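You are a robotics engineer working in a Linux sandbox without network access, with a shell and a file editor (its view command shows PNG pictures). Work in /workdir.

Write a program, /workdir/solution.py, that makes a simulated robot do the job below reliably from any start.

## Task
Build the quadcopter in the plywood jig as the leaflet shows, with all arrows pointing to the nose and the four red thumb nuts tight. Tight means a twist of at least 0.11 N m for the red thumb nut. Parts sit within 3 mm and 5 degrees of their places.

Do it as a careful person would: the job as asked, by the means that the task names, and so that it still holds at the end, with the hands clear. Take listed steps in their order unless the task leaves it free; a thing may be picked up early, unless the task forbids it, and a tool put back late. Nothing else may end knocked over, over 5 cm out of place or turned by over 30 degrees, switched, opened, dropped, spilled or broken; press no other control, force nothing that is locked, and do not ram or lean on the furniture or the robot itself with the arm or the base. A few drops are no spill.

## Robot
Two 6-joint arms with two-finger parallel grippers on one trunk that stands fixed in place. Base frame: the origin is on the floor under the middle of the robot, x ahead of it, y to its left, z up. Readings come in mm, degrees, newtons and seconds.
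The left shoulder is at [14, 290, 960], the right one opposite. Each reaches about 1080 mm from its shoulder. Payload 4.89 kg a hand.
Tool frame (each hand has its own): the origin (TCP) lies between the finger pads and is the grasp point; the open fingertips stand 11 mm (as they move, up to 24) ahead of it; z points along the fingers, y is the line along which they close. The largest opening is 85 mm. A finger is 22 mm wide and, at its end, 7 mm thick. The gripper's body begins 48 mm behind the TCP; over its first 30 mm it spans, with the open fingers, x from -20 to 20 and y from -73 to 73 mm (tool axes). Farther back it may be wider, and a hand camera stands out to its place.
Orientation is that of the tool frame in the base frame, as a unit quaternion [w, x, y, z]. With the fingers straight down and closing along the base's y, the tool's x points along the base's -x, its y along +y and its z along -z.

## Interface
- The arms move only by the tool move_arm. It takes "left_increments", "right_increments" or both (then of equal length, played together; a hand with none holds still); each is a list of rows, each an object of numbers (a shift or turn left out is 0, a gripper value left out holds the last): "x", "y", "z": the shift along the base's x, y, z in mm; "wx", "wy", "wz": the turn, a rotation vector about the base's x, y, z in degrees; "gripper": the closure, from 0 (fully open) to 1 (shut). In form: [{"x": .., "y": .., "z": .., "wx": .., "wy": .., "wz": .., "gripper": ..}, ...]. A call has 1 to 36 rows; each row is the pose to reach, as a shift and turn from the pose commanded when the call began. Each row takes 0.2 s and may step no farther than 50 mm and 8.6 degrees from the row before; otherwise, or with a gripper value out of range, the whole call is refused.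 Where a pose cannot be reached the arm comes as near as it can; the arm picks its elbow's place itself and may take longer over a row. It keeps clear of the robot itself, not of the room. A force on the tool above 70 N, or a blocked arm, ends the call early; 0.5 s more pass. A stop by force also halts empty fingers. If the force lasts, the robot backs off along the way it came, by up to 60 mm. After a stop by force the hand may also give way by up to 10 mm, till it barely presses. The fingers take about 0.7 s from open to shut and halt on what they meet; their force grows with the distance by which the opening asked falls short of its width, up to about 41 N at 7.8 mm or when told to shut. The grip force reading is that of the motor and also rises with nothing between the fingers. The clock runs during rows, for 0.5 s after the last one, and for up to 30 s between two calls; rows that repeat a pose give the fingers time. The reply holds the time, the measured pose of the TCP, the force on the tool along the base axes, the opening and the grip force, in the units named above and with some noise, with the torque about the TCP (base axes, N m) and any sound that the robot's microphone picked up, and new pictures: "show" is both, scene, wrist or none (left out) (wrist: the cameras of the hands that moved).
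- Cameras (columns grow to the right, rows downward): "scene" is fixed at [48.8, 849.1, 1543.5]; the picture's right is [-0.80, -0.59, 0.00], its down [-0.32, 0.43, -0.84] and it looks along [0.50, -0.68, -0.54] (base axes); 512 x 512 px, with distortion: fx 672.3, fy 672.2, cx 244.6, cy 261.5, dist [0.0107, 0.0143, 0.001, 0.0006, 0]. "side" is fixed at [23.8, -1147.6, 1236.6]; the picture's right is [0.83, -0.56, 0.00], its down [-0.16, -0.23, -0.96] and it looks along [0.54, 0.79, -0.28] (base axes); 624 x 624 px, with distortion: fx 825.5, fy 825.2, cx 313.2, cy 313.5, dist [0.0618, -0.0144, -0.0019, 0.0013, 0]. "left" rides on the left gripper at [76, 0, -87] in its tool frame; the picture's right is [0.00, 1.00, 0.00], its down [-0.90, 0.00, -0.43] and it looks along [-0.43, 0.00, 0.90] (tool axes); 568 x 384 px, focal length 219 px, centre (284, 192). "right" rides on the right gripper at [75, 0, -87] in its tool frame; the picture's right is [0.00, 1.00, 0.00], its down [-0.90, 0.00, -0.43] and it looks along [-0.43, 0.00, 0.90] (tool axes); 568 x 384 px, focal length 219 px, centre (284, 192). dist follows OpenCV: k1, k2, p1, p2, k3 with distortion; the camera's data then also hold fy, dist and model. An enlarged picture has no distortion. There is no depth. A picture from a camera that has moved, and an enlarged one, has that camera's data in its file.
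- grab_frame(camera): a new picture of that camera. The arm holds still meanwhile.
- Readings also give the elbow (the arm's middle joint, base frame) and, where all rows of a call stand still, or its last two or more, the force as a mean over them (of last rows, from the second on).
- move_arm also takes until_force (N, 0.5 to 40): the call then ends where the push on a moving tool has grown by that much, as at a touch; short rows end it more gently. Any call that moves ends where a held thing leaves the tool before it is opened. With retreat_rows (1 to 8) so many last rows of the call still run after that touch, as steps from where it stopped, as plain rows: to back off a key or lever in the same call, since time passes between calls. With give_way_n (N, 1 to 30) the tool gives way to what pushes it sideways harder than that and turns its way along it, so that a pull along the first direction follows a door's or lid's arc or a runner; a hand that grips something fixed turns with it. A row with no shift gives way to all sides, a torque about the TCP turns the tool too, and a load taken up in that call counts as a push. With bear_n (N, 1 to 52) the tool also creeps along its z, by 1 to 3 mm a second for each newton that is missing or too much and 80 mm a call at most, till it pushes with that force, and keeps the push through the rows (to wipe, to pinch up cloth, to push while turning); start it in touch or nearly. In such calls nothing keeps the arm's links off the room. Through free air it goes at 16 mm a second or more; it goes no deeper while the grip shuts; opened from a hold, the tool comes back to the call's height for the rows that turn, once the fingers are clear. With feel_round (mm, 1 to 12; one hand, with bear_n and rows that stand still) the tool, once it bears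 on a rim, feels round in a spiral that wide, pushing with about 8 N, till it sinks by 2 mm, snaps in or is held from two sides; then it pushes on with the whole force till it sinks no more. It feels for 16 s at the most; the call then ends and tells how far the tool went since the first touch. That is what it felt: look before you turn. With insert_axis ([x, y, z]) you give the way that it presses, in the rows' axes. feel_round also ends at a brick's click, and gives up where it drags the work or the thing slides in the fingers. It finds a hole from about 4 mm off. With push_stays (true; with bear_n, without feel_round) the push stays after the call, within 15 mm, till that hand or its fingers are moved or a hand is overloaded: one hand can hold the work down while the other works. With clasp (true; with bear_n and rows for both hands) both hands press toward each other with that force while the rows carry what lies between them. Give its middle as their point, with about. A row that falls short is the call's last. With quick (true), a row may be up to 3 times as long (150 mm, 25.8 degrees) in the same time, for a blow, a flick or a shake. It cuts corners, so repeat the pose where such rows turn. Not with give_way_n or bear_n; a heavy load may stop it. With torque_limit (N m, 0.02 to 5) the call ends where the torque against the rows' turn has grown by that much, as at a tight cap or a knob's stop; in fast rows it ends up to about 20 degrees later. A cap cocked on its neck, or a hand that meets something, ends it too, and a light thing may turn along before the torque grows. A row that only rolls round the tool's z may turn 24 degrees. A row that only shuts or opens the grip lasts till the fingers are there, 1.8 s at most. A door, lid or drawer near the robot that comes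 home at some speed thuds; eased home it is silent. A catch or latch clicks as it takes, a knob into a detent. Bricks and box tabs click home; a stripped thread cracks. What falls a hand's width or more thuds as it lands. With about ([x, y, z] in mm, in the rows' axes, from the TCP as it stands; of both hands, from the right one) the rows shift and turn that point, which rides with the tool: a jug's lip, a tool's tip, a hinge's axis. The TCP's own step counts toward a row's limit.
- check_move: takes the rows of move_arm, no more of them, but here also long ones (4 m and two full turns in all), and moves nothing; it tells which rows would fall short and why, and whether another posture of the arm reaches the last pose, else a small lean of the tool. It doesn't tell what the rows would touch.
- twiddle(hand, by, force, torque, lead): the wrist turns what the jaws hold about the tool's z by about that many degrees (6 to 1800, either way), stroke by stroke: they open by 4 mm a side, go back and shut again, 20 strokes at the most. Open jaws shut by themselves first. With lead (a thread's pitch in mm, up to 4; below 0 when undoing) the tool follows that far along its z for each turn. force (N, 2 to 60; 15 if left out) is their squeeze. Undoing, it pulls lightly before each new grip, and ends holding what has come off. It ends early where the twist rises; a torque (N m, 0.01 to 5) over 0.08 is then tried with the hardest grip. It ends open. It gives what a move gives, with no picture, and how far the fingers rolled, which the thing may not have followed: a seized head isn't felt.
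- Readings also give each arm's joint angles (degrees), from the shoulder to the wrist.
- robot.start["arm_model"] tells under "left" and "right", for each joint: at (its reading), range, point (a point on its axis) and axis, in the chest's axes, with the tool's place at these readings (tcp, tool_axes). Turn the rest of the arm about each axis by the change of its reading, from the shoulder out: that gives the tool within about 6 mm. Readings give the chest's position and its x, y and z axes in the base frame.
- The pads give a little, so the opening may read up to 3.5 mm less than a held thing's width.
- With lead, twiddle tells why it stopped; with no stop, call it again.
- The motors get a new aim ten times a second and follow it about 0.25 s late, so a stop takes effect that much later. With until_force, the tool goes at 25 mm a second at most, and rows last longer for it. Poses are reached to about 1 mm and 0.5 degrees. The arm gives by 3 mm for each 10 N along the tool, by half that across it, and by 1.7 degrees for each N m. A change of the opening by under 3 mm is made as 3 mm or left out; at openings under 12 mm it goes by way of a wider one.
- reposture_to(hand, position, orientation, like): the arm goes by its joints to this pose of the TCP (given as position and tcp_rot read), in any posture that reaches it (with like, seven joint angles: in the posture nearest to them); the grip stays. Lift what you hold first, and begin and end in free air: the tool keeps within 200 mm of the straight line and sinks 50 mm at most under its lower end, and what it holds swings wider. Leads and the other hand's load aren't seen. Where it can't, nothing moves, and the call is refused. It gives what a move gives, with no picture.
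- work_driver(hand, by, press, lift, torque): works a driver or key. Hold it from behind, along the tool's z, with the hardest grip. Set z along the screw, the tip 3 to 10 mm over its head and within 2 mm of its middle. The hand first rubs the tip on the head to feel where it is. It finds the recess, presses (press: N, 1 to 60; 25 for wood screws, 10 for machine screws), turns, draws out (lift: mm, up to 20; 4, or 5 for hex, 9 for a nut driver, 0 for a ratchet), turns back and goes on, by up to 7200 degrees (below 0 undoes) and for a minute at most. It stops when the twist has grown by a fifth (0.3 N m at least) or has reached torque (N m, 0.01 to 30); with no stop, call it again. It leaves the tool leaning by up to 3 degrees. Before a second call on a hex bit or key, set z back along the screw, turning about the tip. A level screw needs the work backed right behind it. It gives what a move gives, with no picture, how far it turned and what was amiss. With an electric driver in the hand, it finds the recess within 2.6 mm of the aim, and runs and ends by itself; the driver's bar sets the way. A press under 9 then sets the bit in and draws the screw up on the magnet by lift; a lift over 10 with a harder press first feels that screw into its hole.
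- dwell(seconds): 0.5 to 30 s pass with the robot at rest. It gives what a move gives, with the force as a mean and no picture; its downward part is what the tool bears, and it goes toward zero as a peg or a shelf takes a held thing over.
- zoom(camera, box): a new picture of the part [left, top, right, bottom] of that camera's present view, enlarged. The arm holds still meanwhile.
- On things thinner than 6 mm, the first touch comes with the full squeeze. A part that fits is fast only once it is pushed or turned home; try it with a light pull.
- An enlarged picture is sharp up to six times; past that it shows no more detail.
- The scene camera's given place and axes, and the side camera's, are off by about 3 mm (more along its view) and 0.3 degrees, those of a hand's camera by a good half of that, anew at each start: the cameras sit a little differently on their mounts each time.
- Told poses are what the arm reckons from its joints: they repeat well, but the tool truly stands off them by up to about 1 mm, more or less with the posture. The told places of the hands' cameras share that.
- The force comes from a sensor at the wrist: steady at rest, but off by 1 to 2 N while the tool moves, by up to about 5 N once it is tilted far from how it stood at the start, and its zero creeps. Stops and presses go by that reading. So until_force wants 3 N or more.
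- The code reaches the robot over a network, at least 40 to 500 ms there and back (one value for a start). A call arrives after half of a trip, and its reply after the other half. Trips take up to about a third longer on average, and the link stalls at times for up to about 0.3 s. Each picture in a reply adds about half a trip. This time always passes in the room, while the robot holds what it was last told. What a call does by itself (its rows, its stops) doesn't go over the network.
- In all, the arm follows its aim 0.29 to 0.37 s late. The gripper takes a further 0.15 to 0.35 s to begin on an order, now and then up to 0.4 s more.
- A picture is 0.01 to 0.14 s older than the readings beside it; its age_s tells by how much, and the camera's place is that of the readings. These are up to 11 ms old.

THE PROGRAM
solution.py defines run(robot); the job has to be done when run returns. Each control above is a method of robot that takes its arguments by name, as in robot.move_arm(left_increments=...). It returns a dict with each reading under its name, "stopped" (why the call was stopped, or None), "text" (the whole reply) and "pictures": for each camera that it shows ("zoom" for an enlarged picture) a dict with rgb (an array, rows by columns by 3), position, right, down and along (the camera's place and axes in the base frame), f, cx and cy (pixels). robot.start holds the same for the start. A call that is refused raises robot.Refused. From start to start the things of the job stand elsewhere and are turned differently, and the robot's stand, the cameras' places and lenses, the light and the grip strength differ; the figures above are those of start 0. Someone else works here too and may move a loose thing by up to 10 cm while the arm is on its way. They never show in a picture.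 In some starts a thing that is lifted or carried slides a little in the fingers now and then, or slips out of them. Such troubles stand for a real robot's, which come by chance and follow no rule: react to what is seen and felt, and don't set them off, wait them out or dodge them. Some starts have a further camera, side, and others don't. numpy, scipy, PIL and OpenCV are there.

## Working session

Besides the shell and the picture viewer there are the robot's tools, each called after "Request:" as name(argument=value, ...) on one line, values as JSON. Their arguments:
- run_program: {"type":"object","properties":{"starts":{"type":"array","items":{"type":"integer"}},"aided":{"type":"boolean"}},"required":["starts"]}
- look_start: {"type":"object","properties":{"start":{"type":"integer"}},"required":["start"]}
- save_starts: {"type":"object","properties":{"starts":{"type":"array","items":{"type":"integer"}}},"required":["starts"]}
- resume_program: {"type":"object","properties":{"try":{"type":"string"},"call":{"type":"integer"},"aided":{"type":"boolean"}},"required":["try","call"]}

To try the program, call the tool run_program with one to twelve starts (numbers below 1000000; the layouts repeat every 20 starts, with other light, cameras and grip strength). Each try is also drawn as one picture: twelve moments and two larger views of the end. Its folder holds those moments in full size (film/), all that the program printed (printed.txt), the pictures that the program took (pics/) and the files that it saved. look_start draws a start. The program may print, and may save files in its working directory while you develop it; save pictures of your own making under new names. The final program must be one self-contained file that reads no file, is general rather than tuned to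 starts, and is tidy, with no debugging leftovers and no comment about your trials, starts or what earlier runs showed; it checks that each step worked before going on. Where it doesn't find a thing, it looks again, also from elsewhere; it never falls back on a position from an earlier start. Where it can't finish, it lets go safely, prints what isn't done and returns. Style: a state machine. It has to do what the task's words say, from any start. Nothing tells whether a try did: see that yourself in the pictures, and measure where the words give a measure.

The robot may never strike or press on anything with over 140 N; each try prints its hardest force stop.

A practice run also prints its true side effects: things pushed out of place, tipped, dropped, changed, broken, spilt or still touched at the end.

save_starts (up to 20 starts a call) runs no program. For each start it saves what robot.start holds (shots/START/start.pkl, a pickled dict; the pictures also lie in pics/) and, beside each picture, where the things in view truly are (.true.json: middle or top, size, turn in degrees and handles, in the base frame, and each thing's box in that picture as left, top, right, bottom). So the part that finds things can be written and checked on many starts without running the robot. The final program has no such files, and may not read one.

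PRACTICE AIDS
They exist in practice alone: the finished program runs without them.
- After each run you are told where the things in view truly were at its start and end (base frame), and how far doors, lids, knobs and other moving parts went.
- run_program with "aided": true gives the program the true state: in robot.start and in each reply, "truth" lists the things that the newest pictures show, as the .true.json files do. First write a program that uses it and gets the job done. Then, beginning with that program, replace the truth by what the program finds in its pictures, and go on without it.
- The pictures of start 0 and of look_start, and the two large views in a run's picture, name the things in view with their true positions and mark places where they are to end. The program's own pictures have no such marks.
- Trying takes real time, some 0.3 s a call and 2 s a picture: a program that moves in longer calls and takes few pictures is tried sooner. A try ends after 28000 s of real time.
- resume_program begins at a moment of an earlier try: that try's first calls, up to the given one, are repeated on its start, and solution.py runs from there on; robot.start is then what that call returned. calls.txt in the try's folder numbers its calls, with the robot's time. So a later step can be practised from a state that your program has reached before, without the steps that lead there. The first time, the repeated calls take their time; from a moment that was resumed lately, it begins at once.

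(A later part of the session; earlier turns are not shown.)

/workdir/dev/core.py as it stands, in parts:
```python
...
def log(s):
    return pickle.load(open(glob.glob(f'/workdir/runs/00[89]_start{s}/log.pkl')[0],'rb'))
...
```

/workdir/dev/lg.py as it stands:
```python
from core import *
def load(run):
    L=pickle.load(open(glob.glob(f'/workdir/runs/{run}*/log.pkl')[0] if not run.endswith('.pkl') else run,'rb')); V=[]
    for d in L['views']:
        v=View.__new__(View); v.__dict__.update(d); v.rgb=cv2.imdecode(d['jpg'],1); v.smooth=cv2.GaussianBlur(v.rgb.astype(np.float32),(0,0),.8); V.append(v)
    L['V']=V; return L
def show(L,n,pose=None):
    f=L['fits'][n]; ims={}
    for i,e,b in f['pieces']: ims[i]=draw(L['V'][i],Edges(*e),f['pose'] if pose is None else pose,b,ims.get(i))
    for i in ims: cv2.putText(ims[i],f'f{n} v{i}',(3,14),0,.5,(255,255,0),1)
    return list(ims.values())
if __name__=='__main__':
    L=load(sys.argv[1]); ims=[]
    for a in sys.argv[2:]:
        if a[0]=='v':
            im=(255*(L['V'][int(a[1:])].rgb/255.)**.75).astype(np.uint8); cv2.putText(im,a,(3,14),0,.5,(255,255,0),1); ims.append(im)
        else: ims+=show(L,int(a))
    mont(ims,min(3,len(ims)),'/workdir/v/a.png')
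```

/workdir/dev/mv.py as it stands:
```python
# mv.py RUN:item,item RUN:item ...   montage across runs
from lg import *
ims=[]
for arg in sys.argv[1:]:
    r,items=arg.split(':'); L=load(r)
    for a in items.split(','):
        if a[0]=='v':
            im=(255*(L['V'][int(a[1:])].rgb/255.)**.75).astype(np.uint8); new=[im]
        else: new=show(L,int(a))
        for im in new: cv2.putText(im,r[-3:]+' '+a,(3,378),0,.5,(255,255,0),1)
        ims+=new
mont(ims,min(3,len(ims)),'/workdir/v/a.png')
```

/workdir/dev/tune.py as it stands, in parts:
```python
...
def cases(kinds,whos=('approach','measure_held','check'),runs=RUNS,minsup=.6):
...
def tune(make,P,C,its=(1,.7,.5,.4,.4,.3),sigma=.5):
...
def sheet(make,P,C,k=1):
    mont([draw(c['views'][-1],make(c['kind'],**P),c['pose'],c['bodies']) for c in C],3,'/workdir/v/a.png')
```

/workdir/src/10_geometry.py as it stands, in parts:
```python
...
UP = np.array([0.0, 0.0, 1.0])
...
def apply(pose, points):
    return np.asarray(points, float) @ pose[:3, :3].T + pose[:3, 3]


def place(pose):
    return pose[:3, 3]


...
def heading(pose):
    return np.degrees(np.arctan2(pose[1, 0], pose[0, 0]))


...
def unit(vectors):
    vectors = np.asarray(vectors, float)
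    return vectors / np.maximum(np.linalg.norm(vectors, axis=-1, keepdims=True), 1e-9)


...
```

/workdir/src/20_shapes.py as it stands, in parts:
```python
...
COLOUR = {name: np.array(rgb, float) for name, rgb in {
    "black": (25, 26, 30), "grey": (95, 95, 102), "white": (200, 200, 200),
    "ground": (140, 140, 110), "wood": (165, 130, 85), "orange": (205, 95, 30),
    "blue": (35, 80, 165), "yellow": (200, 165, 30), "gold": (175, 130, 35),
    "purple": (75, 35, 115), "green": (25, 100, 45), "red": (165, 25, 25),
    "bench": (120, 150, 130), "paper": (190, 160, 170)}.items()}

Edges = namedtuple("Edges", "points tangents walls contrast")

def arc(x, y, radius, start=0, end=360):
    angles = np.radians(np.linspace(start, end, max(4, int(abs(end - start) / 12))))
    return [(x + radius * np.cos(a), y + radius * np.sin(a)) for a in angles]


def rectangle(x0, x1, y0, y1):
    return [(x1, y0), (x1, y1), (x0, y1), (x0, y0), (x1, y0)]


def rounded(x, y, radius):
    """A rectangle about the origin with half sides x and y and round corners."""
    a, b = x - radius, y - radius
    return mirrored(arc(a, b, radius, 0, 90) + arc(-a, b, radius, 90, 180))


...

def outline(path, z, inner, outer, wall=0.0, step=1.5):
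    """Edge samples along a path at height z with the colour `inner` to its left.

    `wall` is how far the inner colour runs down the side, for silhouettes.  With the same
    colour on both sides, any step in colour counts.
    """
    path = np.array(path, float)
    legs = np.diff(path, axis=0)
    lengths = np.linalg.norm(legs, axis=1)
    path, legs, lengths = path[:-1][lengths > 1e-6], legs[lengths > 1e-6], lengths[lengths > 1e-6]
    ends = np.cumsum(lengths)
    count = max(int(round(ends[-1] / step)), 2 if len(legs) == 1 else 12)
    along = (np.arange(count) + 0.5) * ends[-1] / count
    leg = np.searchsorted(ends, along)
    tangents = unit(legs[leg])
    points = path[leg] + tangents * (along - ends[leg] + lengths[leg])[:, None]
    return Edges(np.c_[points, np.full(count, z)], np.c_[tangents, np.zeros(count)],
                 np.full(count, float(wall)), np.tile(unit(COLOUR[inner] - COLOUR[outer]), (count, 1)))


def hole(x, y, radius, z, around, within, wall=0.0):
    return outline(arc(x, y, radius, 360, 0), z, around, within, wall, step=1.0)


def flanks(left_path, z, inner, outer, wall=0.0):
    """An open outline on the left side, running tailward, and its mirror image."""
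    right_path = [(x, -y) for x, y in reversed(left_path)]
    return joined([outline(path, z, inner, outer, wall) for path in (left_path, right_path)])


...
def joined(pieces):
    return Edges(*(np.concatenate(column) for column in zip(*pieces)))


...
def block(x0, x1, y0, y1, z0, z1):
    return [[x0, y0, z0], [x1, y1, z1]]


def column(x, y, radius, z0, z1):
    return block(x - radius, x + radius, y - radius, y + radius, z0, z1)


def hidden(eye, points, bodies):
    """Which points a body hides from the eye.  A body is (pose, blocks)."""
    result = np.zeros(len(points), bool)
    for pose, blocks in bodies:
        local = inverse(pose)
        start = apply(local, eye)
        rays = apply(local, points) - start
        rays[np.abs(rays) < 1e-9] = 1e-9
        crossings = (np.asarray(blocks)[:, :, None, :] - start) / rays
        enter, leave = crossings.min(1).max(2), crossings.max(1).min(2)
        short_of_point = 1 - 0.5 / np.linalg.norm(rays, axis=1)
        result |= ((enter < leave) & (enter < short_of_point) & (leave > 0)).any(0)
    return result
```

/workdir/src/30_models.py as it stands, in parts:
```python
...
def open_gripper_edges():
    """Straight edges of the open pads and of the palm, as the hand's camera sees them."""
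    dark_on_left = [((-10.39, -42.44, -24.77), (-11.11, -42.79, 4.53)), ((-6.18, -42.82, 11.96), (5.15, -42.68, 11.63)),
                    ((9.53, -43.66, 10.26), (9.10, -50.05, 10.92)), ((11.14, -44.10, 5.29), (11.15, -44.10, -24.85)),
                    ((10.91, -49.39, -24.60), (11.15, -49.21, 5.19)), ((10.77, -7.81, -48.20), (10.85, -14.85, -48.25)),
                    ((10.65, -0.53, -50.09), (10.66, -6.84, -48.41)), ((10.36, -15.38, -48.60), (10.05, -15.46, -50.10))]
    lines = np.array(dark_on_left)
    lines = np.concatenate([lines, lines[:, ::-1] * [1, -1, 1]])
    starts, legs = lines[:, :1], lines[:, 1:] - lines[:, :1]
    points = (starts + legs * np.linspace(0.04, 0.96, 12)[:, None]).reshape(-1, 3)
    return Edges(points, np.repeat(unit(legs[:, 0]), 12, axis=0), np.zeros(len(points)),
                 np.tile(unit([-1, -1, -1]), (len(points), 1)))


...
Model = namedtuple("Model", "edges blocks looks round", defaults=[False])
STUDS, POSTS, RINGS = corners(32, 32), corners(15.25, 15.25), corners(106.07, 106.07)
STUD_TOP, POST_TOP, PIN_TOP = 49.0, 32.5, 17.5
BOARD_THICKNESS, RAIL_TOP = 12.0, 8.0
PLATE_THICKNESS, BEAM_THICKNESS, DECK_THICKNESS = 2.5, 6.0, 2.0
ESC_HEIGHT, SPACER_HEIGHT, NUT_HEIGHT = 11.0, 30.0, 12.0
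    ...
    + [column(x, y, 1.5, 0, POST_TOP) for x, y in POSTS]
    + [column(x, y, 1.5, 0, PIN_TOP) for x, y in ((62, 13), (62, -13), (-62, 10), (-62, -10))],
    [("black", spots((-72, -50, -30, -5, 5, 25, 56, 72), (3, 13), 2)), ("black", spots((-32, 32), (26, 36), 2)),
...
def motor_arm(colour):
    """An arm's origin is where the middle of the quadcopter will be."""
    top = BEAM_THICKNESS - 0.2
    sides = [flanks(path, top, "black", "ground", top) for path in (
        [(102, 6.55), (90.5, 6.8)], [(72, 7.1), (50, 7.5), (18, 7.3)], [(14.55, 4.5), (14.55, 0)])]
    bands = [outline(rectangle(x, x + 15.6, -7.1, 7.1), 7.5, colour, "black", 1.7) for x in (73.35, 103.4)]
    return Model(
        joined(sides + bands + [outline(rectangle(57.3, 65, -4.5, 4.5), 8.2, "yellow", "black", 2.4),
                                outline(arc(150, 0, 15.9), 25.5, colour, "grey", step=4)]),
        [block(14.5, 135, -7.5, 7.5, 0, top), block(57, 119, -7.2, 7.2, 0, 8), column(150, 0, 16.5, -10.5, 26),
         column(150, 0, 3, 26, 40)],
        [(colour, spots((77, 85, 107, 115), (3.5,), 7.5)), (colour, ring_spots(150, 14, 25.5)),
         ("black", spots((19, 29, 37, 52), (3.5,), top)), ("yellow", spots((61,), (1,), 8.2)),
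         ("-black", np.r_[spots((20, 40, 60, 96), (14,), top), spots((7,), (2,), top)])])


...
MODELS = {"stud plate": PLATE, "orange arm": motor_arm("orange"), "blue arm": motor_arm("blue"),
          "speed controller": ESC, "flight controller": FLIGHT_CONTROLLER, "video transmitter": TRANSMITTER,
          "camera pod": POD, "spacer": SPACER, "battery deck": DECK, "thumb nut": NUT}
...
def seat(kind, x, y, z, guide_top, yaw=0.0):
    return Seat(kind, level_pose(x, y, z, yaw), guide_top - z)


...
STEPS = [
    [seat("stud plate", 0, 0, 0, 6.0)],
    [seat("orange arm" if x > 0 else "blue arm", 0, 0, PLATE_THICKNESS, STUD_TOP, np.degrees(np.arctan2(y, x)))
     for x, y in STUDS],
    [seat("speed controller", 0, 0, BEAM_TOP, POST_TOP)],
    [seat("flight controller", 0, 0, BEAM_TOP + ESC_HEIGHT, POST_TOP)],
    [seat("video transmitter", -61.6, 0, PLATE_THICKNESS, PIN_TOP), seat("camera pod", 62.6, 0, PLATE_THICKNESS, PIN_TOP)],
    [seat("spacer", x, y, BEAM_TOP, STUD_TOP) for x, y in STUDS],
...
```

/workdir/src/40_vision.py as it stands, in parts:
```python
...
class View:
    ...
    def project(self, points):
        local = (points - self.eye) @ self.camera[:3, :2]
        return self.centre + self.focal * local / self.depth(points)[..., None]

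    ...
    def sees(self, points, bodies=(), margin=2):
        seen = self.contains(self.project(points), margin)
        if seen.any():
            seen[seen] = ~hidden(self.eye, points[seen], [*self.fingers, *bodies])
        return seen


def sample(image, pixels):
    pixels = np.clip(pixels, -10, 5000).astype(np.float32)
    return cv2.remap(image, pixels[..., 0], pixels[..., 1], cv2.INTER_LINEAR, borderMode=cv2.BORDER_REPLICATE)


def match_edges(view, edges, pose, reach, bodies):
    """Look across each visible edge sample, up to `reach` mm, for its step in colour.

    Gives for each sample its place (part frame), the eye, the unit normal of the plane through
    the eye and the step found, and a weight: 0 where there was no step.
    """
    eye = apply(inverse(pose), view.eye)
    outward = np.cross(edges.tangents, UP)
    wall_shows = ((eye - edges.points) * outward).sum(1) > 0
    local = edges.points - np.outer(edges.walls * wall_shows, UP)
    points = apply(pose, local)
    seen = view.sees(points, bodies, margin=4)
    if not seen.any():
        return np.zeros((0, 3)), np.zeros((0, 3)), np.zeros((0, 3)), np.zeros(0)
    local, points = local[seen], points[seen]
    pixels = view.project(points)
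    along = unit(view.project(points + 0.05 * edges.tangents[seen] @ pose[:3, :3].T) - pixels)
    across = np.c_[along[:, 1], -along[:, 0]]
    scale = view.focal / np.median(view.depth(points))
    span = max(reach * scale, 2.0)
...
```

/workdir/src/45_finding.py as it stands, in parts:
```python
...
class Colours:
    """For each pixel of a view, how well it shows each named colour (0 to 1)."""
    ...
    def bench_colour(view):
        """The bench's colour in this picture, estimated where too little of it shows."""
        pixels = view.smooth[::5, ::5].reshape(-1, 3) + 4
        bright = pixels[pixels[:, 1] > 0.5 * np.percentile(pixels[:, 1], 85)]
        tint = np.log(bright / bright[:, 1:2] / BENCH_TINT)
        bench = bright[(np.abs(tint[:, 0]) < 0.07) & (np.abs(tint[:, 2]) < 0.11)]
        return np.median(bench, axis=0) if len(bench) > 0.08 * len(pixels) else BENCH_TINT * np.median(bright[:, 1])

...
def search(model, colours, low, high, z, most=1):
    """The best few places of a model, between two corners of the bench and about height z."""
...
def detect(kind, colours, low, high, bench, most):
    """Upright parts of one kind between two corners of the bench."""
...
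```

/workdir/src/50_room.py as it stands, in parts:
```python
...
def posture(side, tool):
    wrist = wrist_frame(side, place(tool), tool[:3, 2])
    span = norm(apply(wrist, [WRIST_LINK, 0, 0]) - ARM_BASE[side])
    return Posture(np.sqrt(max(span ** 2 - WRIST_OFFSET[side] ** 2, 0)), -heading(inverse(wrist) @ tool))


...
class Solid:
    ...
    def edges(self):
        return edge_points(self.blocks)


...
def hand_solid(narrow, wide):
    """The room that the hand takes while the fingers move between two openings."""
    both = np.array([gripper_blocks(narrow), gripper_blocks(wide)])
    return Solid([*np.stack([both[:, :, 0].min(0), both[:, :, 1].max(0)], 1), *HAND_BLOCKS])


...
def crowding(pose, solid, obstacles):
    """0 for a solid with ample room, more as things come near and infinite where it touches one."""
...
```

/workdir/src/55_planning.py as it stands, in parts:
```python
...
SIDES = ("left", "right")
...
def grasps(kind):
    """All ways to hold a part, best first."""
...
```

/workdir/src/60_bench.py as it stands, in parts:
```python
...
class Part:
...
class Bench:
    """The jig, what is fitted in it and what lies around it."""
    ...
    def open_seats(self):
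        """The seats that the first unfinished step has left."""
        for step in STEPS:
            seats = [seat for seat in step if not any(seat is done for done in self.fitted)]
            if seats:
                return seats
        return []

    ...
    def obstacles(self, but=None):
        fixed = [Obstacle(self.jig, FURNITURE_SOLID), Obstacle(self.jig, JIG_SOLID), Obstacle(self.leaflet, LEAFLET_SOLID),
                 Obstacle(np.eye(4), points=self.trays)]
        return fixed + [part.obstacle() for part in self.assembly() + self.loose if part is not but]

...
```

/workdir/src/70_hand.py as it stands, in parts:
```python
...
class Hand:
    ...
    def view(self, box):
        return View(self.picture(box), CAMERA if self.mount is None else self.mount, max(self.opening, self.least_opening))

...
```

View /workdir/v/a.png

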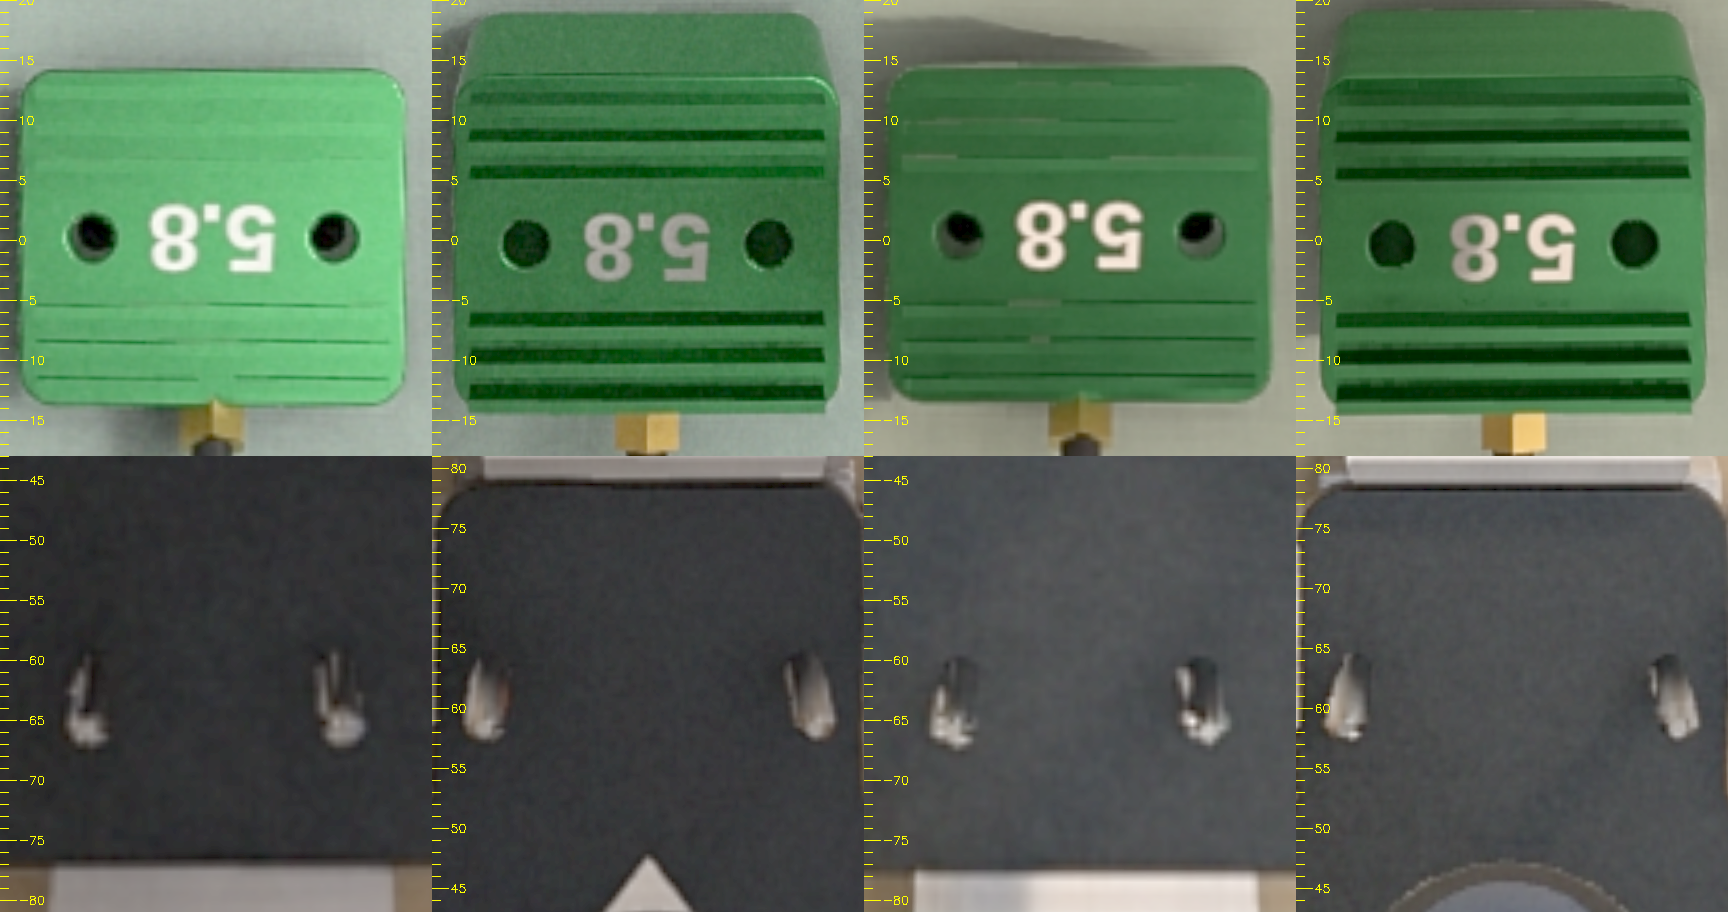

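```bash
cd /workdir/dev && for s in 22 25; do grep -B5 -A3 "search_nearby" ../runs/018_start$s/debug.txt | tail -9 | cut -c1-170; done; cat > t39.py <<'E'
from lg import *
def bench_of(st):
    B=Bench(st['jig']); B.plate,B.leaflet,B.trays=st['plate'],st['leaflet'],st['trays']
    B.loose=[Part(*x) for x in st['loose']]; B.fitted=[sum(STEPS,[])[i] for i in st['fitted']]; return B
if __name__=='__main__':
  L=pickle.load(open('/workdir/runs/018_start24/log.pkl','rb')); B=bench_of(L['states'][-1])
  p=[p for p in B.loose if p.kind=='orange arm'][0]; seat=B.open_seats()[0]; print(place(p.pose),heading(p.pose),heading(B.plate@seat.pose))
  for g in grasps('orange arm')[:14]:
    print(g.tilt,g.opening,round(g.cost,1),[(np.round(posture(s,P@g.pose)).tolist(),round(crowding(P@g.pose,hand_solid(g.width,g.opening),B.obstacles(but=p)),1)) for s in SIDES for P in (p.pose,B.plate@seat.pose)])
  for s in (22,25):
    L=pickle.load(open(f'/workdir/runs/018_start{s}/log.pkl','rb')); last={}
    for n,T in L['truth']:
        for t in T:
            if t['name'] in('flight controller','video transmitter'):
                if t['name'] in last and last[t['name']]!=t['centre'] and t['centre'][2]<757: print(s,n,t['name'],last[t['name']],t['centre'])
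                last[t['name']]=t['centre']
E
python t39.py
```

```text
[162  327] check
[163  327]     fit#58 check v[67] sup 0.96 n 147 d [-0.07 -0.41 -0.11  0.01  0.    0.02] at [785.38 128.43 768.93]
[163  327] == flight controller to [ 0.   0.  19.5] left tilt -10 open 53 cost 10.7 score 0.91 [109. 409.  -8.]
[165  333]     fit#59 refine v[68] sup 1.00 n 160 d [ 0.69 -2.5   0.05 -0.   -0.    0.22] at [ 677.33 -282.5   740.67]
[165  333]     fit#60 refine v[68] sup 0.21 n 160 d [ 0.02 -0.58  0.01 -0.   -0.    0.18] at [ 676.66 -280.58  740.63]
[165  333] search_nearby
[168  337] search_again
[190  370] == flight controller to [ 0.   0.  19.5] right tilt 10 open 53 cost 10.5 score 0.94 [109. 409.  -8.]
[192  375]     fit#61 refine v[85] sup 1.00 n 160 d [ 0.39 -0.66 -0.03  0.    0.   -0.09] at [ 676.75 -280.83  740.53]
[150  308] release
[152  311] check
[153  311]     fit#58 check v[64] sup 0.96 n 140 d [-0.21 -0.55  0.41  0.3   0.03 -0.27] at [784.69  29.68 780.24]
[153  311] == video transmitter to [-61.6   0.    2.5] right tilt -10 open 46 cost 9.5 score 0.53 [ -2. 411.   4.]
[156  322]     fit#59 refine v[65] sup 0.21 n 102 d [ 0.63 -0.23  0.   -0.    0.    0.76] at [ 768.08 -381.99  740.36]
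[156  322] search_nearby
[159  326] search_again
[182  366] == video transmitter to [-61.6   0.    2.5] right tilt -10 open 46 cost 8.5 score 0.78 [ -1. 414.   4.]
[184  371]     fit#60 refine v[82] sup 0.61 n 102 d [-0.69 -0.31 -0.01 -0.    0.   -0.17] at [ 766.38 -385.45  740.35]
[581.85 383.19 750.08] -62.85293621749657 -135.00709504957072
0 28.2 0.0 [([452.0, -65.0], inf), ([725.0, -108.0], np.float64(0.0)), ([801.0, -107.0], inf), ([644.0, -152.0], np.float64(0.0))]
0 28.2 1.5 [([453.0, -65.0], np.float64(2.1)), ([726.0, -108.0], np.float64(0.0)), ([801.0, -107.0], np.float64(2.1)), ([644.0, -152.0], np.float64(0.0))]
0 21.2 1.5 [([452.0, -65.0], inf), ([725.0, -108.0], np.float64(0.0)), ([801.0, -107.0], inf), ([644.0, -152.0], np.float64(0.0))]
10 28.2 2.6 [([483.0, -60.0], inf), ([719.0, -105.0], np.float64(0.0)), ([783.0, -104.0], inf), ([601.0, -151.0], np.float64(0.0))]
-10 28.2 2.6 [([424.0, -69.0], inf), ([733.0, -111.0], np.float64(0.0)), ([822.0, -110.0], inf), ([689.0, -154.0], np.float64(0.0))]
0 21.2 3.0 [([453.0, -65.0], np.float64(2.1)), ([726.0, -108.0], 0.0), ([801.0, -107.0], np.float64(2.1)), ([644.0, -152.0], 0.0)]
10 28.2 4.1 [([483.0, -60.0], np.float64(1.8)), ([720.0, -105.0], np.float64(0.0)), ([783.0, -104.0], np.float64(1.8)), ([601.0, -151.0], np.float64(0.0))]
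10 21.2 4.1 [([483.0, -60.0], inf), ([719.0, -105.0], np.float64(0.0)), ([783.0, -104.0], inf), ([601.0, -151.0], np.float64(0.0))]
-10 28.2 4.1 [([425.0, -69.0], np.float64(1.5)), ([734.0, -111.0], 0.0), ([822.0, -110.0], np.float64(1.5)), ([689.0, -154.0], 0.0)]
-10 21.2 4.1 [([424.0, -69.0], inf), ([733.0, -111.0], np.float64(0.0)), ([822.0, -110.0], inf), ([689.0, -154.0], np.float64(0.0))]
20 28.2 4.4 [([515.0, -55.0], inf), ([716.0, -103.0], np.float64(0.1)), ([767.0, -102.0], inf), ([561.0, -150.0], np.float64(0.1))]
-20 28.2 4.4 [([399.0, -73.0], inf), ([744.0, -115.0], np.float64(0.7)), ([843.0, -113.0], inf), ([735.0, -156.0], np.float64(0.7))]
0 28.2 5.0 [([452.0, 115.0], inf), ([725.0, 72.0], np.float64(0.0)), ([801.0, 73.0], inf), ([644.0, 28.0], np.float64(0.0))]
10 21.2 5.6 [([483.0, -60.0], np.float64(1.8)), ([720.0, -105.0], 0.0), ([783.0, -104.0], np.float64(1.8)), ([601.0, -151.0], 0.0)]
22 196 flight controller [678.0, -282.0, 744.0] [678.0, -281.0, 745.0]
25 141 flight controller [661.0, -146.0, 744.0] [661.0, -146.0, 745.0]
25 188 video transmitter [785.0, -385.0, 756.0] [785.0, -384.0, 756.0]
```

```bash
cd /workdir/dev && python mv.py 018_start22:59,v69,v70 018_start25:59,v66,v67; cat > t40.py <<'E'
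from t39 import *
for r,n,vs in (('018_start22',59,(69,70)),('018_start25',59,(66,67))):
    L=load(r); f=L['fits'][n]; v=L['V'][f['pieces'][0][0]]; m=MODELS[f['kind']]; c=Colours(v)
    print(Colours.bench_colour(v),[(name,sample(c[name],v.project(apply(f['pose'],p))[None]).mean().round(2)) for name,p in m.looks])
    B=bench_of(L['states'][-1]); C=[Colours(L['V'][i]) for i in vs]; p=place(f['pose'])[:2]
    print([(round(x.score,2),place(x.pose)) for x in search(m,C,p-100,p+100,740,2)],[(round(x.score,2),place(x.pose)) for x in detect(f['kind'],C,p-100,p+100,B,2)])
E
python t40.py
```

```text
[117.69 136.06 124.5 ] [('purple', np.float32(1.0)), ('white', np.float32(0.0)), ('white', np.float32(0.09)), ('-purple', np.float32(1.0)), ('-purple', np.float32(1.0))]
[(0.72, array([ 679.69, -283.63,  740.  ])), (0.61, array([ 663.16, -286.07,  740.  ]))] [(0.32, array([ 678.78, -282.86,  740.75])), (0.37, array([ 678.25, -281.17,  740.75]))]
[123.19 141.41 127.79] [('green', np.float32(1.0)), ('black', np.float32(0.88)), ('-green', np.float32(1.0))]
[(1.0, array([ 766.92, -387.94,  740.  ])), (0.91, array([ 766.12, -379.24,  740.  ]))] [(0.5, array([ 767.67, -386.69,  740.29])), (0.37, array([ 766.06, -379.7 ,  740.29]))]
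```

View /workdir/v/a.png

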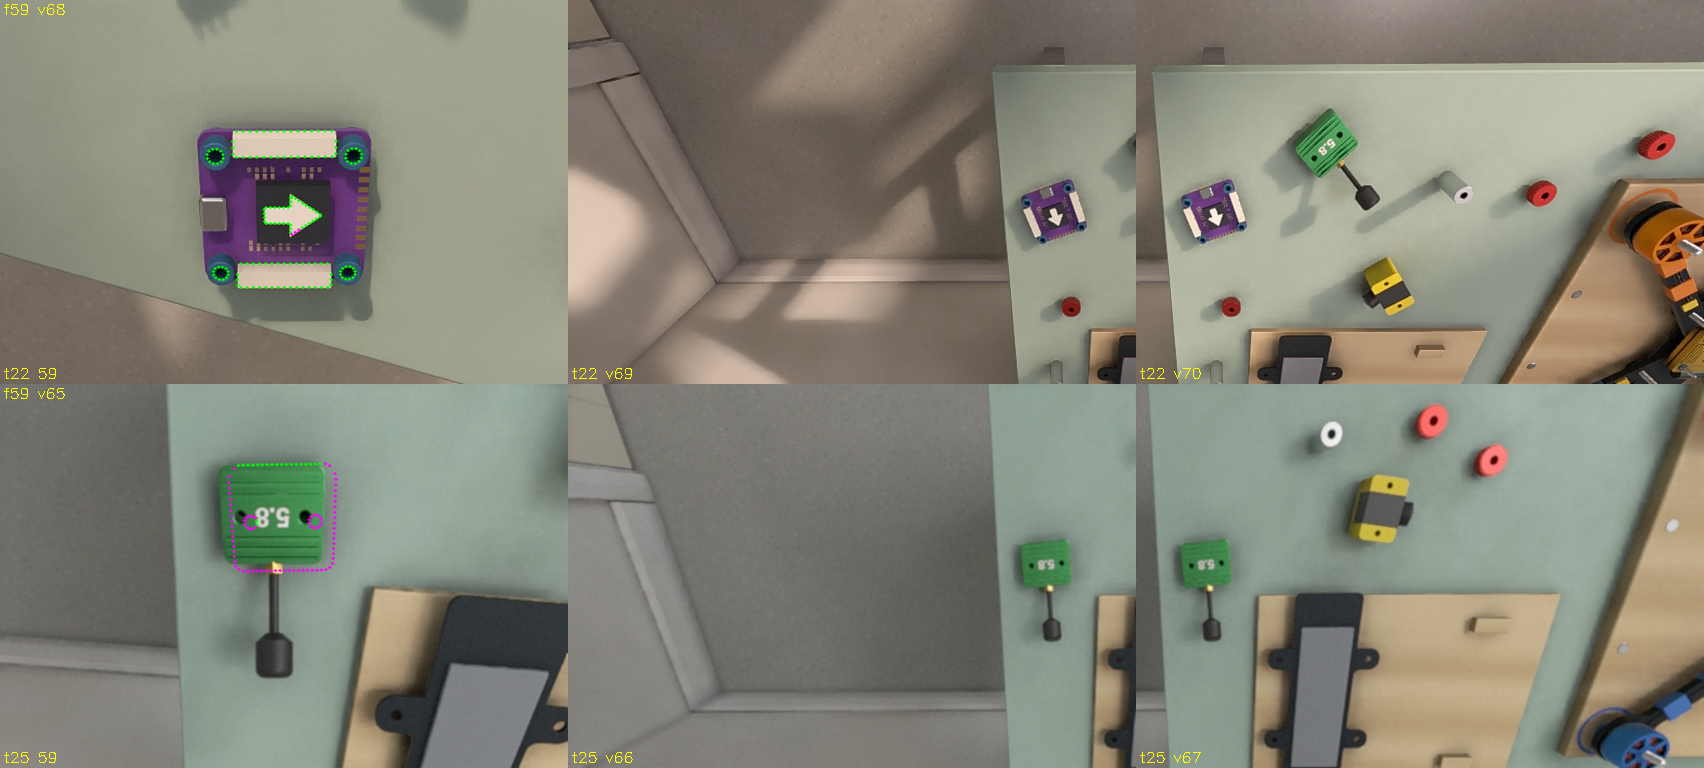

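```bash
cd /workdir && python - <<'E'
def sub(p,*pairs):
    s=open(p).read()
    for a,b in pairs:
        assert s.count(a)==1,(p,a,s.count(a)); s=s.replace(a,b)
    open(p,'w').write(s)
sub('src/20_shapes.py',
('Edges = namedtuple("Edges", "points tangents walls contrast")','''Edges = namedtuple("Edges", "points tangents walls contrast slants")
# From where an edge counts: a range of the sine of the angle at which its wall shows.
ALWAYS, WALL_HIDDEN, WALL_IN_VIEW = (-1.0, 1.0), (-1.0, 0.1), (0.3, 1.0)'''),
('wall=0.0, step=1.5):','wall=0.0, step=1.5, slants=ALWAYS):'),
('''np.c_[tangents, np.zeros(count)],
                 np.full(count, float(wall)), np.tile(unit(COLOUR[inner] - COLOUR[outer]), (count, 1)))''',
'''np.c_[tangents, np.zeros(count)], np.full(count, float(wall)),
                 np.tile(unit(COLOUR[inner] - COLOUR[outer]), (count, 1)), np.tile(slants, (count, 1)))'''),
('''def hidden(eye''','''def drum(x, y, radius, z0, z1):
    """Two crossed blocks that enclose an upright cylinder more closely than one."""
    return [block(x - a, x + a, y - b, y + b, z0, z1) for a, b in itertools.permutations((radius, 0.71 * radius))]


def hidden(eye'''))
sub('src/40_vision.py',
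('''    wall_shows = ((eye - edges.points) * outward).sum(1) > 0
    local = edges.points - np.outer(edges.walls * wall_shows, UP)''','''    slant = (unit(eye - edges.points) * outward).sum(1)
    local = edges.points - np.outer(edges.walls * (slant > 0), UP)'''),
('seen = view.sees(points, bodies, margin=4)','seen = view.sees(points, bodies, margin=4) & (edges.slants[:, 0] <= slant) & (slant <= edges.slants[:, 1])'))
sub('src/30_models.py',
('np.tile(unit([-1, -1, -1]), (len(points), 1)))','np.tile(unit([-1, -1, -1]), (len(points), 1)), np.tile(ALWAYS, (len(points), 1)))'),
('((62, 13), (62, -13), (-62, 10), (-62, -10))','((POD_X, 13), (POD_X, -13), (TRANSMITTER_X, 10), (TRANSMITTER_X, -10))'),
('STUD_TOP, POST_TOP, PIN_TOP = 49.0, 32.5, 17.5\n','STUD_TOP, POST_TOP, PIN_TOP = 49.0, 32.5, 17.5\nPOD_X, TRANSMITTER_X = 63.0, -61.0\n'),
('seat("video transmitter", -61.6, 0, PLATE_THICKNESS, PIN_TOP), seat("camera pod", 62.6, 0,','seat("video transmitter", TRANSMITTER_X, 0, PLATE_THICKNESS, PIN_TOP),\n     seat("camera pod", POD_X, 0,'),
('''    bands = [outline(rectangle(x, x + 15.6, -7.1, 7.1), 7.5, colour, "black", 1.7) for x in (73.35, 103.4)]
    return Model(
        joined(sides + bands + [outline(rectangle(57.3, 65, -4.5, 4.5), 8.2, "yellow", "black", 2.4),
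                                outline(arc(150, 0, 15.9), 25.5, colour, "grey", step=4)]),
        [block(14.5, 135, -7.5, 7.5, 0, top), block(57, 119, -7.2, 7.2, 0, 8), column(150, 0, 16.5, -10.5, 26),''',
'''    holes = [hole(21.57, 0, 1.85, top, "black", "ground", top), hole(45.25, 0, 2.2, top, "black", "ground", top)]
    bands = [outline(rectangle(x, x + 15.5, -7.2, 7.2), 7.6, colour, "black", slants=WALL_HIDDEN) for x in (73.45, 103.45)]
    plug = outline(rectangle(57.2, 65.1, -4.6, 4.6), 8.15, "yellow", "black", step=1, slants=WALL_HIDDEN)
    return Model(
        joined(sides + holes + bands + [plug, outline(arc(150, 0, 16), 25.5, colour, "grey", step=4, slants=WALL_HIDDEN)]),
        [block(14.5, 135, -7.5, 7.5, 0, top), block(57, 119, -7.2, 7.2, 0, 8), *drum(150, 0, 16.5, -10.5, 26),'''))
E
cd dev && sed -i 's/Edges(\*e)/Edges(*e) if len(e)==5 else Edges(*e,np.tile(ALWAYS,(len(e[0]),1)))/' lg.py && cat > t41.py <<'E'
from tune import *
def vtx(kind,a,b,z,w,hz,hr,f0,fp,fw,fz):
    fins=[outline([(s*(f0+fp*k)+t*fw,-t*14),(s*(f0+fp*k)+t*fw,t*14)],fz,"green","black",step=3,slants=WALL_IN_VIEW) for s in (1,-1) for k in range(3) for t in (1,-1)]
    return joined([outline(rounded(a,b,3),z,"green","ground",w)]+[hole(0,y,hr,hz,"green","black") for y in (10,-10)]+fins)
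C=cases(('video transmitter',)); 
for c in C:
    if c['tag'][2]=='check': c['start']=c['pose']
P=tune(vtx,dict(a=14.1,b=15.9,z=11.2,w=10.5,hz=11.2,hr=1.9,f0=6.1,fp=3,fw=.6,fz=12.6),C,its=(1,1,.7,.7,.5,.5,.4,.4,.3,.3))
sheet(vtx,P,C[:9])
def pod(kind,a,b,z,w,hz,hr,by,bz):
    return joined([flanks([(10, by), (-10, by)], bz, "black", "yellow"), flanks([(a, 10)] + rounded(a, b, 3.5)[:14] + [(-a, 10)], z, "yellow", "ground", w)]+[hole(0, y, hr, hz, "yellow", "black") for y in (13, -13)])
tune(pod,dict(a=11,b=17.5,z=24.4,w=24.4,hz=24.5,hr=1.9,by=8.95,bz=24.6),cases(('camera pod',)))
def nut(kind,r0,z0,r1,z1,w): return joined([hole(0,0,r0,z0,"red","black"),outline(arc(0,0,r1),z1,"red","ground",w,step=1)])
tune(nut,dict(r0=2.6,z0=11.9,r1=7.8,z1=11.5,w=8.2),cases(('thumb nut',)))
def sp(kind,r0,z0,r1,z1): return joined([hole(0,0,r0,z0,"white","black"),outline(arc(0,0,r1),z1,"grey","grey",step=1.5)])
tune(sp,dict(r0=2.2,z0=30,r1=5.8,z1=30),cases(('spacer',)))
E
python t41.py
```

```text
{'a': 14.17, 'b': 15.91, 'z': 11.12, 'w': 10.55, 'hz': 11.15, 'hr': 1.93, 'f0': 6.05, 'fp': 3.0, 'fw': 0.29, 'fz': 12.79}
approach [0.47 0.8  0.89 0.91]
measure_held [0.68 0.83 0.87 1.  ]
check [0.63 0.66 0.72 0.76]
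{'a': 11.02, 'b': 17.51, 'z': 24.4, 'w': 24.4, 'hz': 24.51, 'hr': 1.88, 'by': 8.91, 'bz': 24.6}
approach [0.94 0.96 0.96 1.  ]
measure_held [1. 1. 1. 1.]
check [1. 1. 1. 1.]
{'r0': 2.67, 'z0': 11.89, 'r1': 7.79, 'z1': 11.52, 'w': 8.19}
approach [0.85 0.86 0.88 0.94]
measure_held [0.92 0.94 0.94 1.  ]
check [0.06 0.21 0.56 0.73]
{'r0': 2.26, 'z0': 29.93, 'r1': 5.97, 'z1': 30.08}
approach [0.87 0.94 0.97 1.  ]
measure_held [0.79 0.93 0.95 1.  ]
check [0.9  0.93 0.97 1.  ]
```

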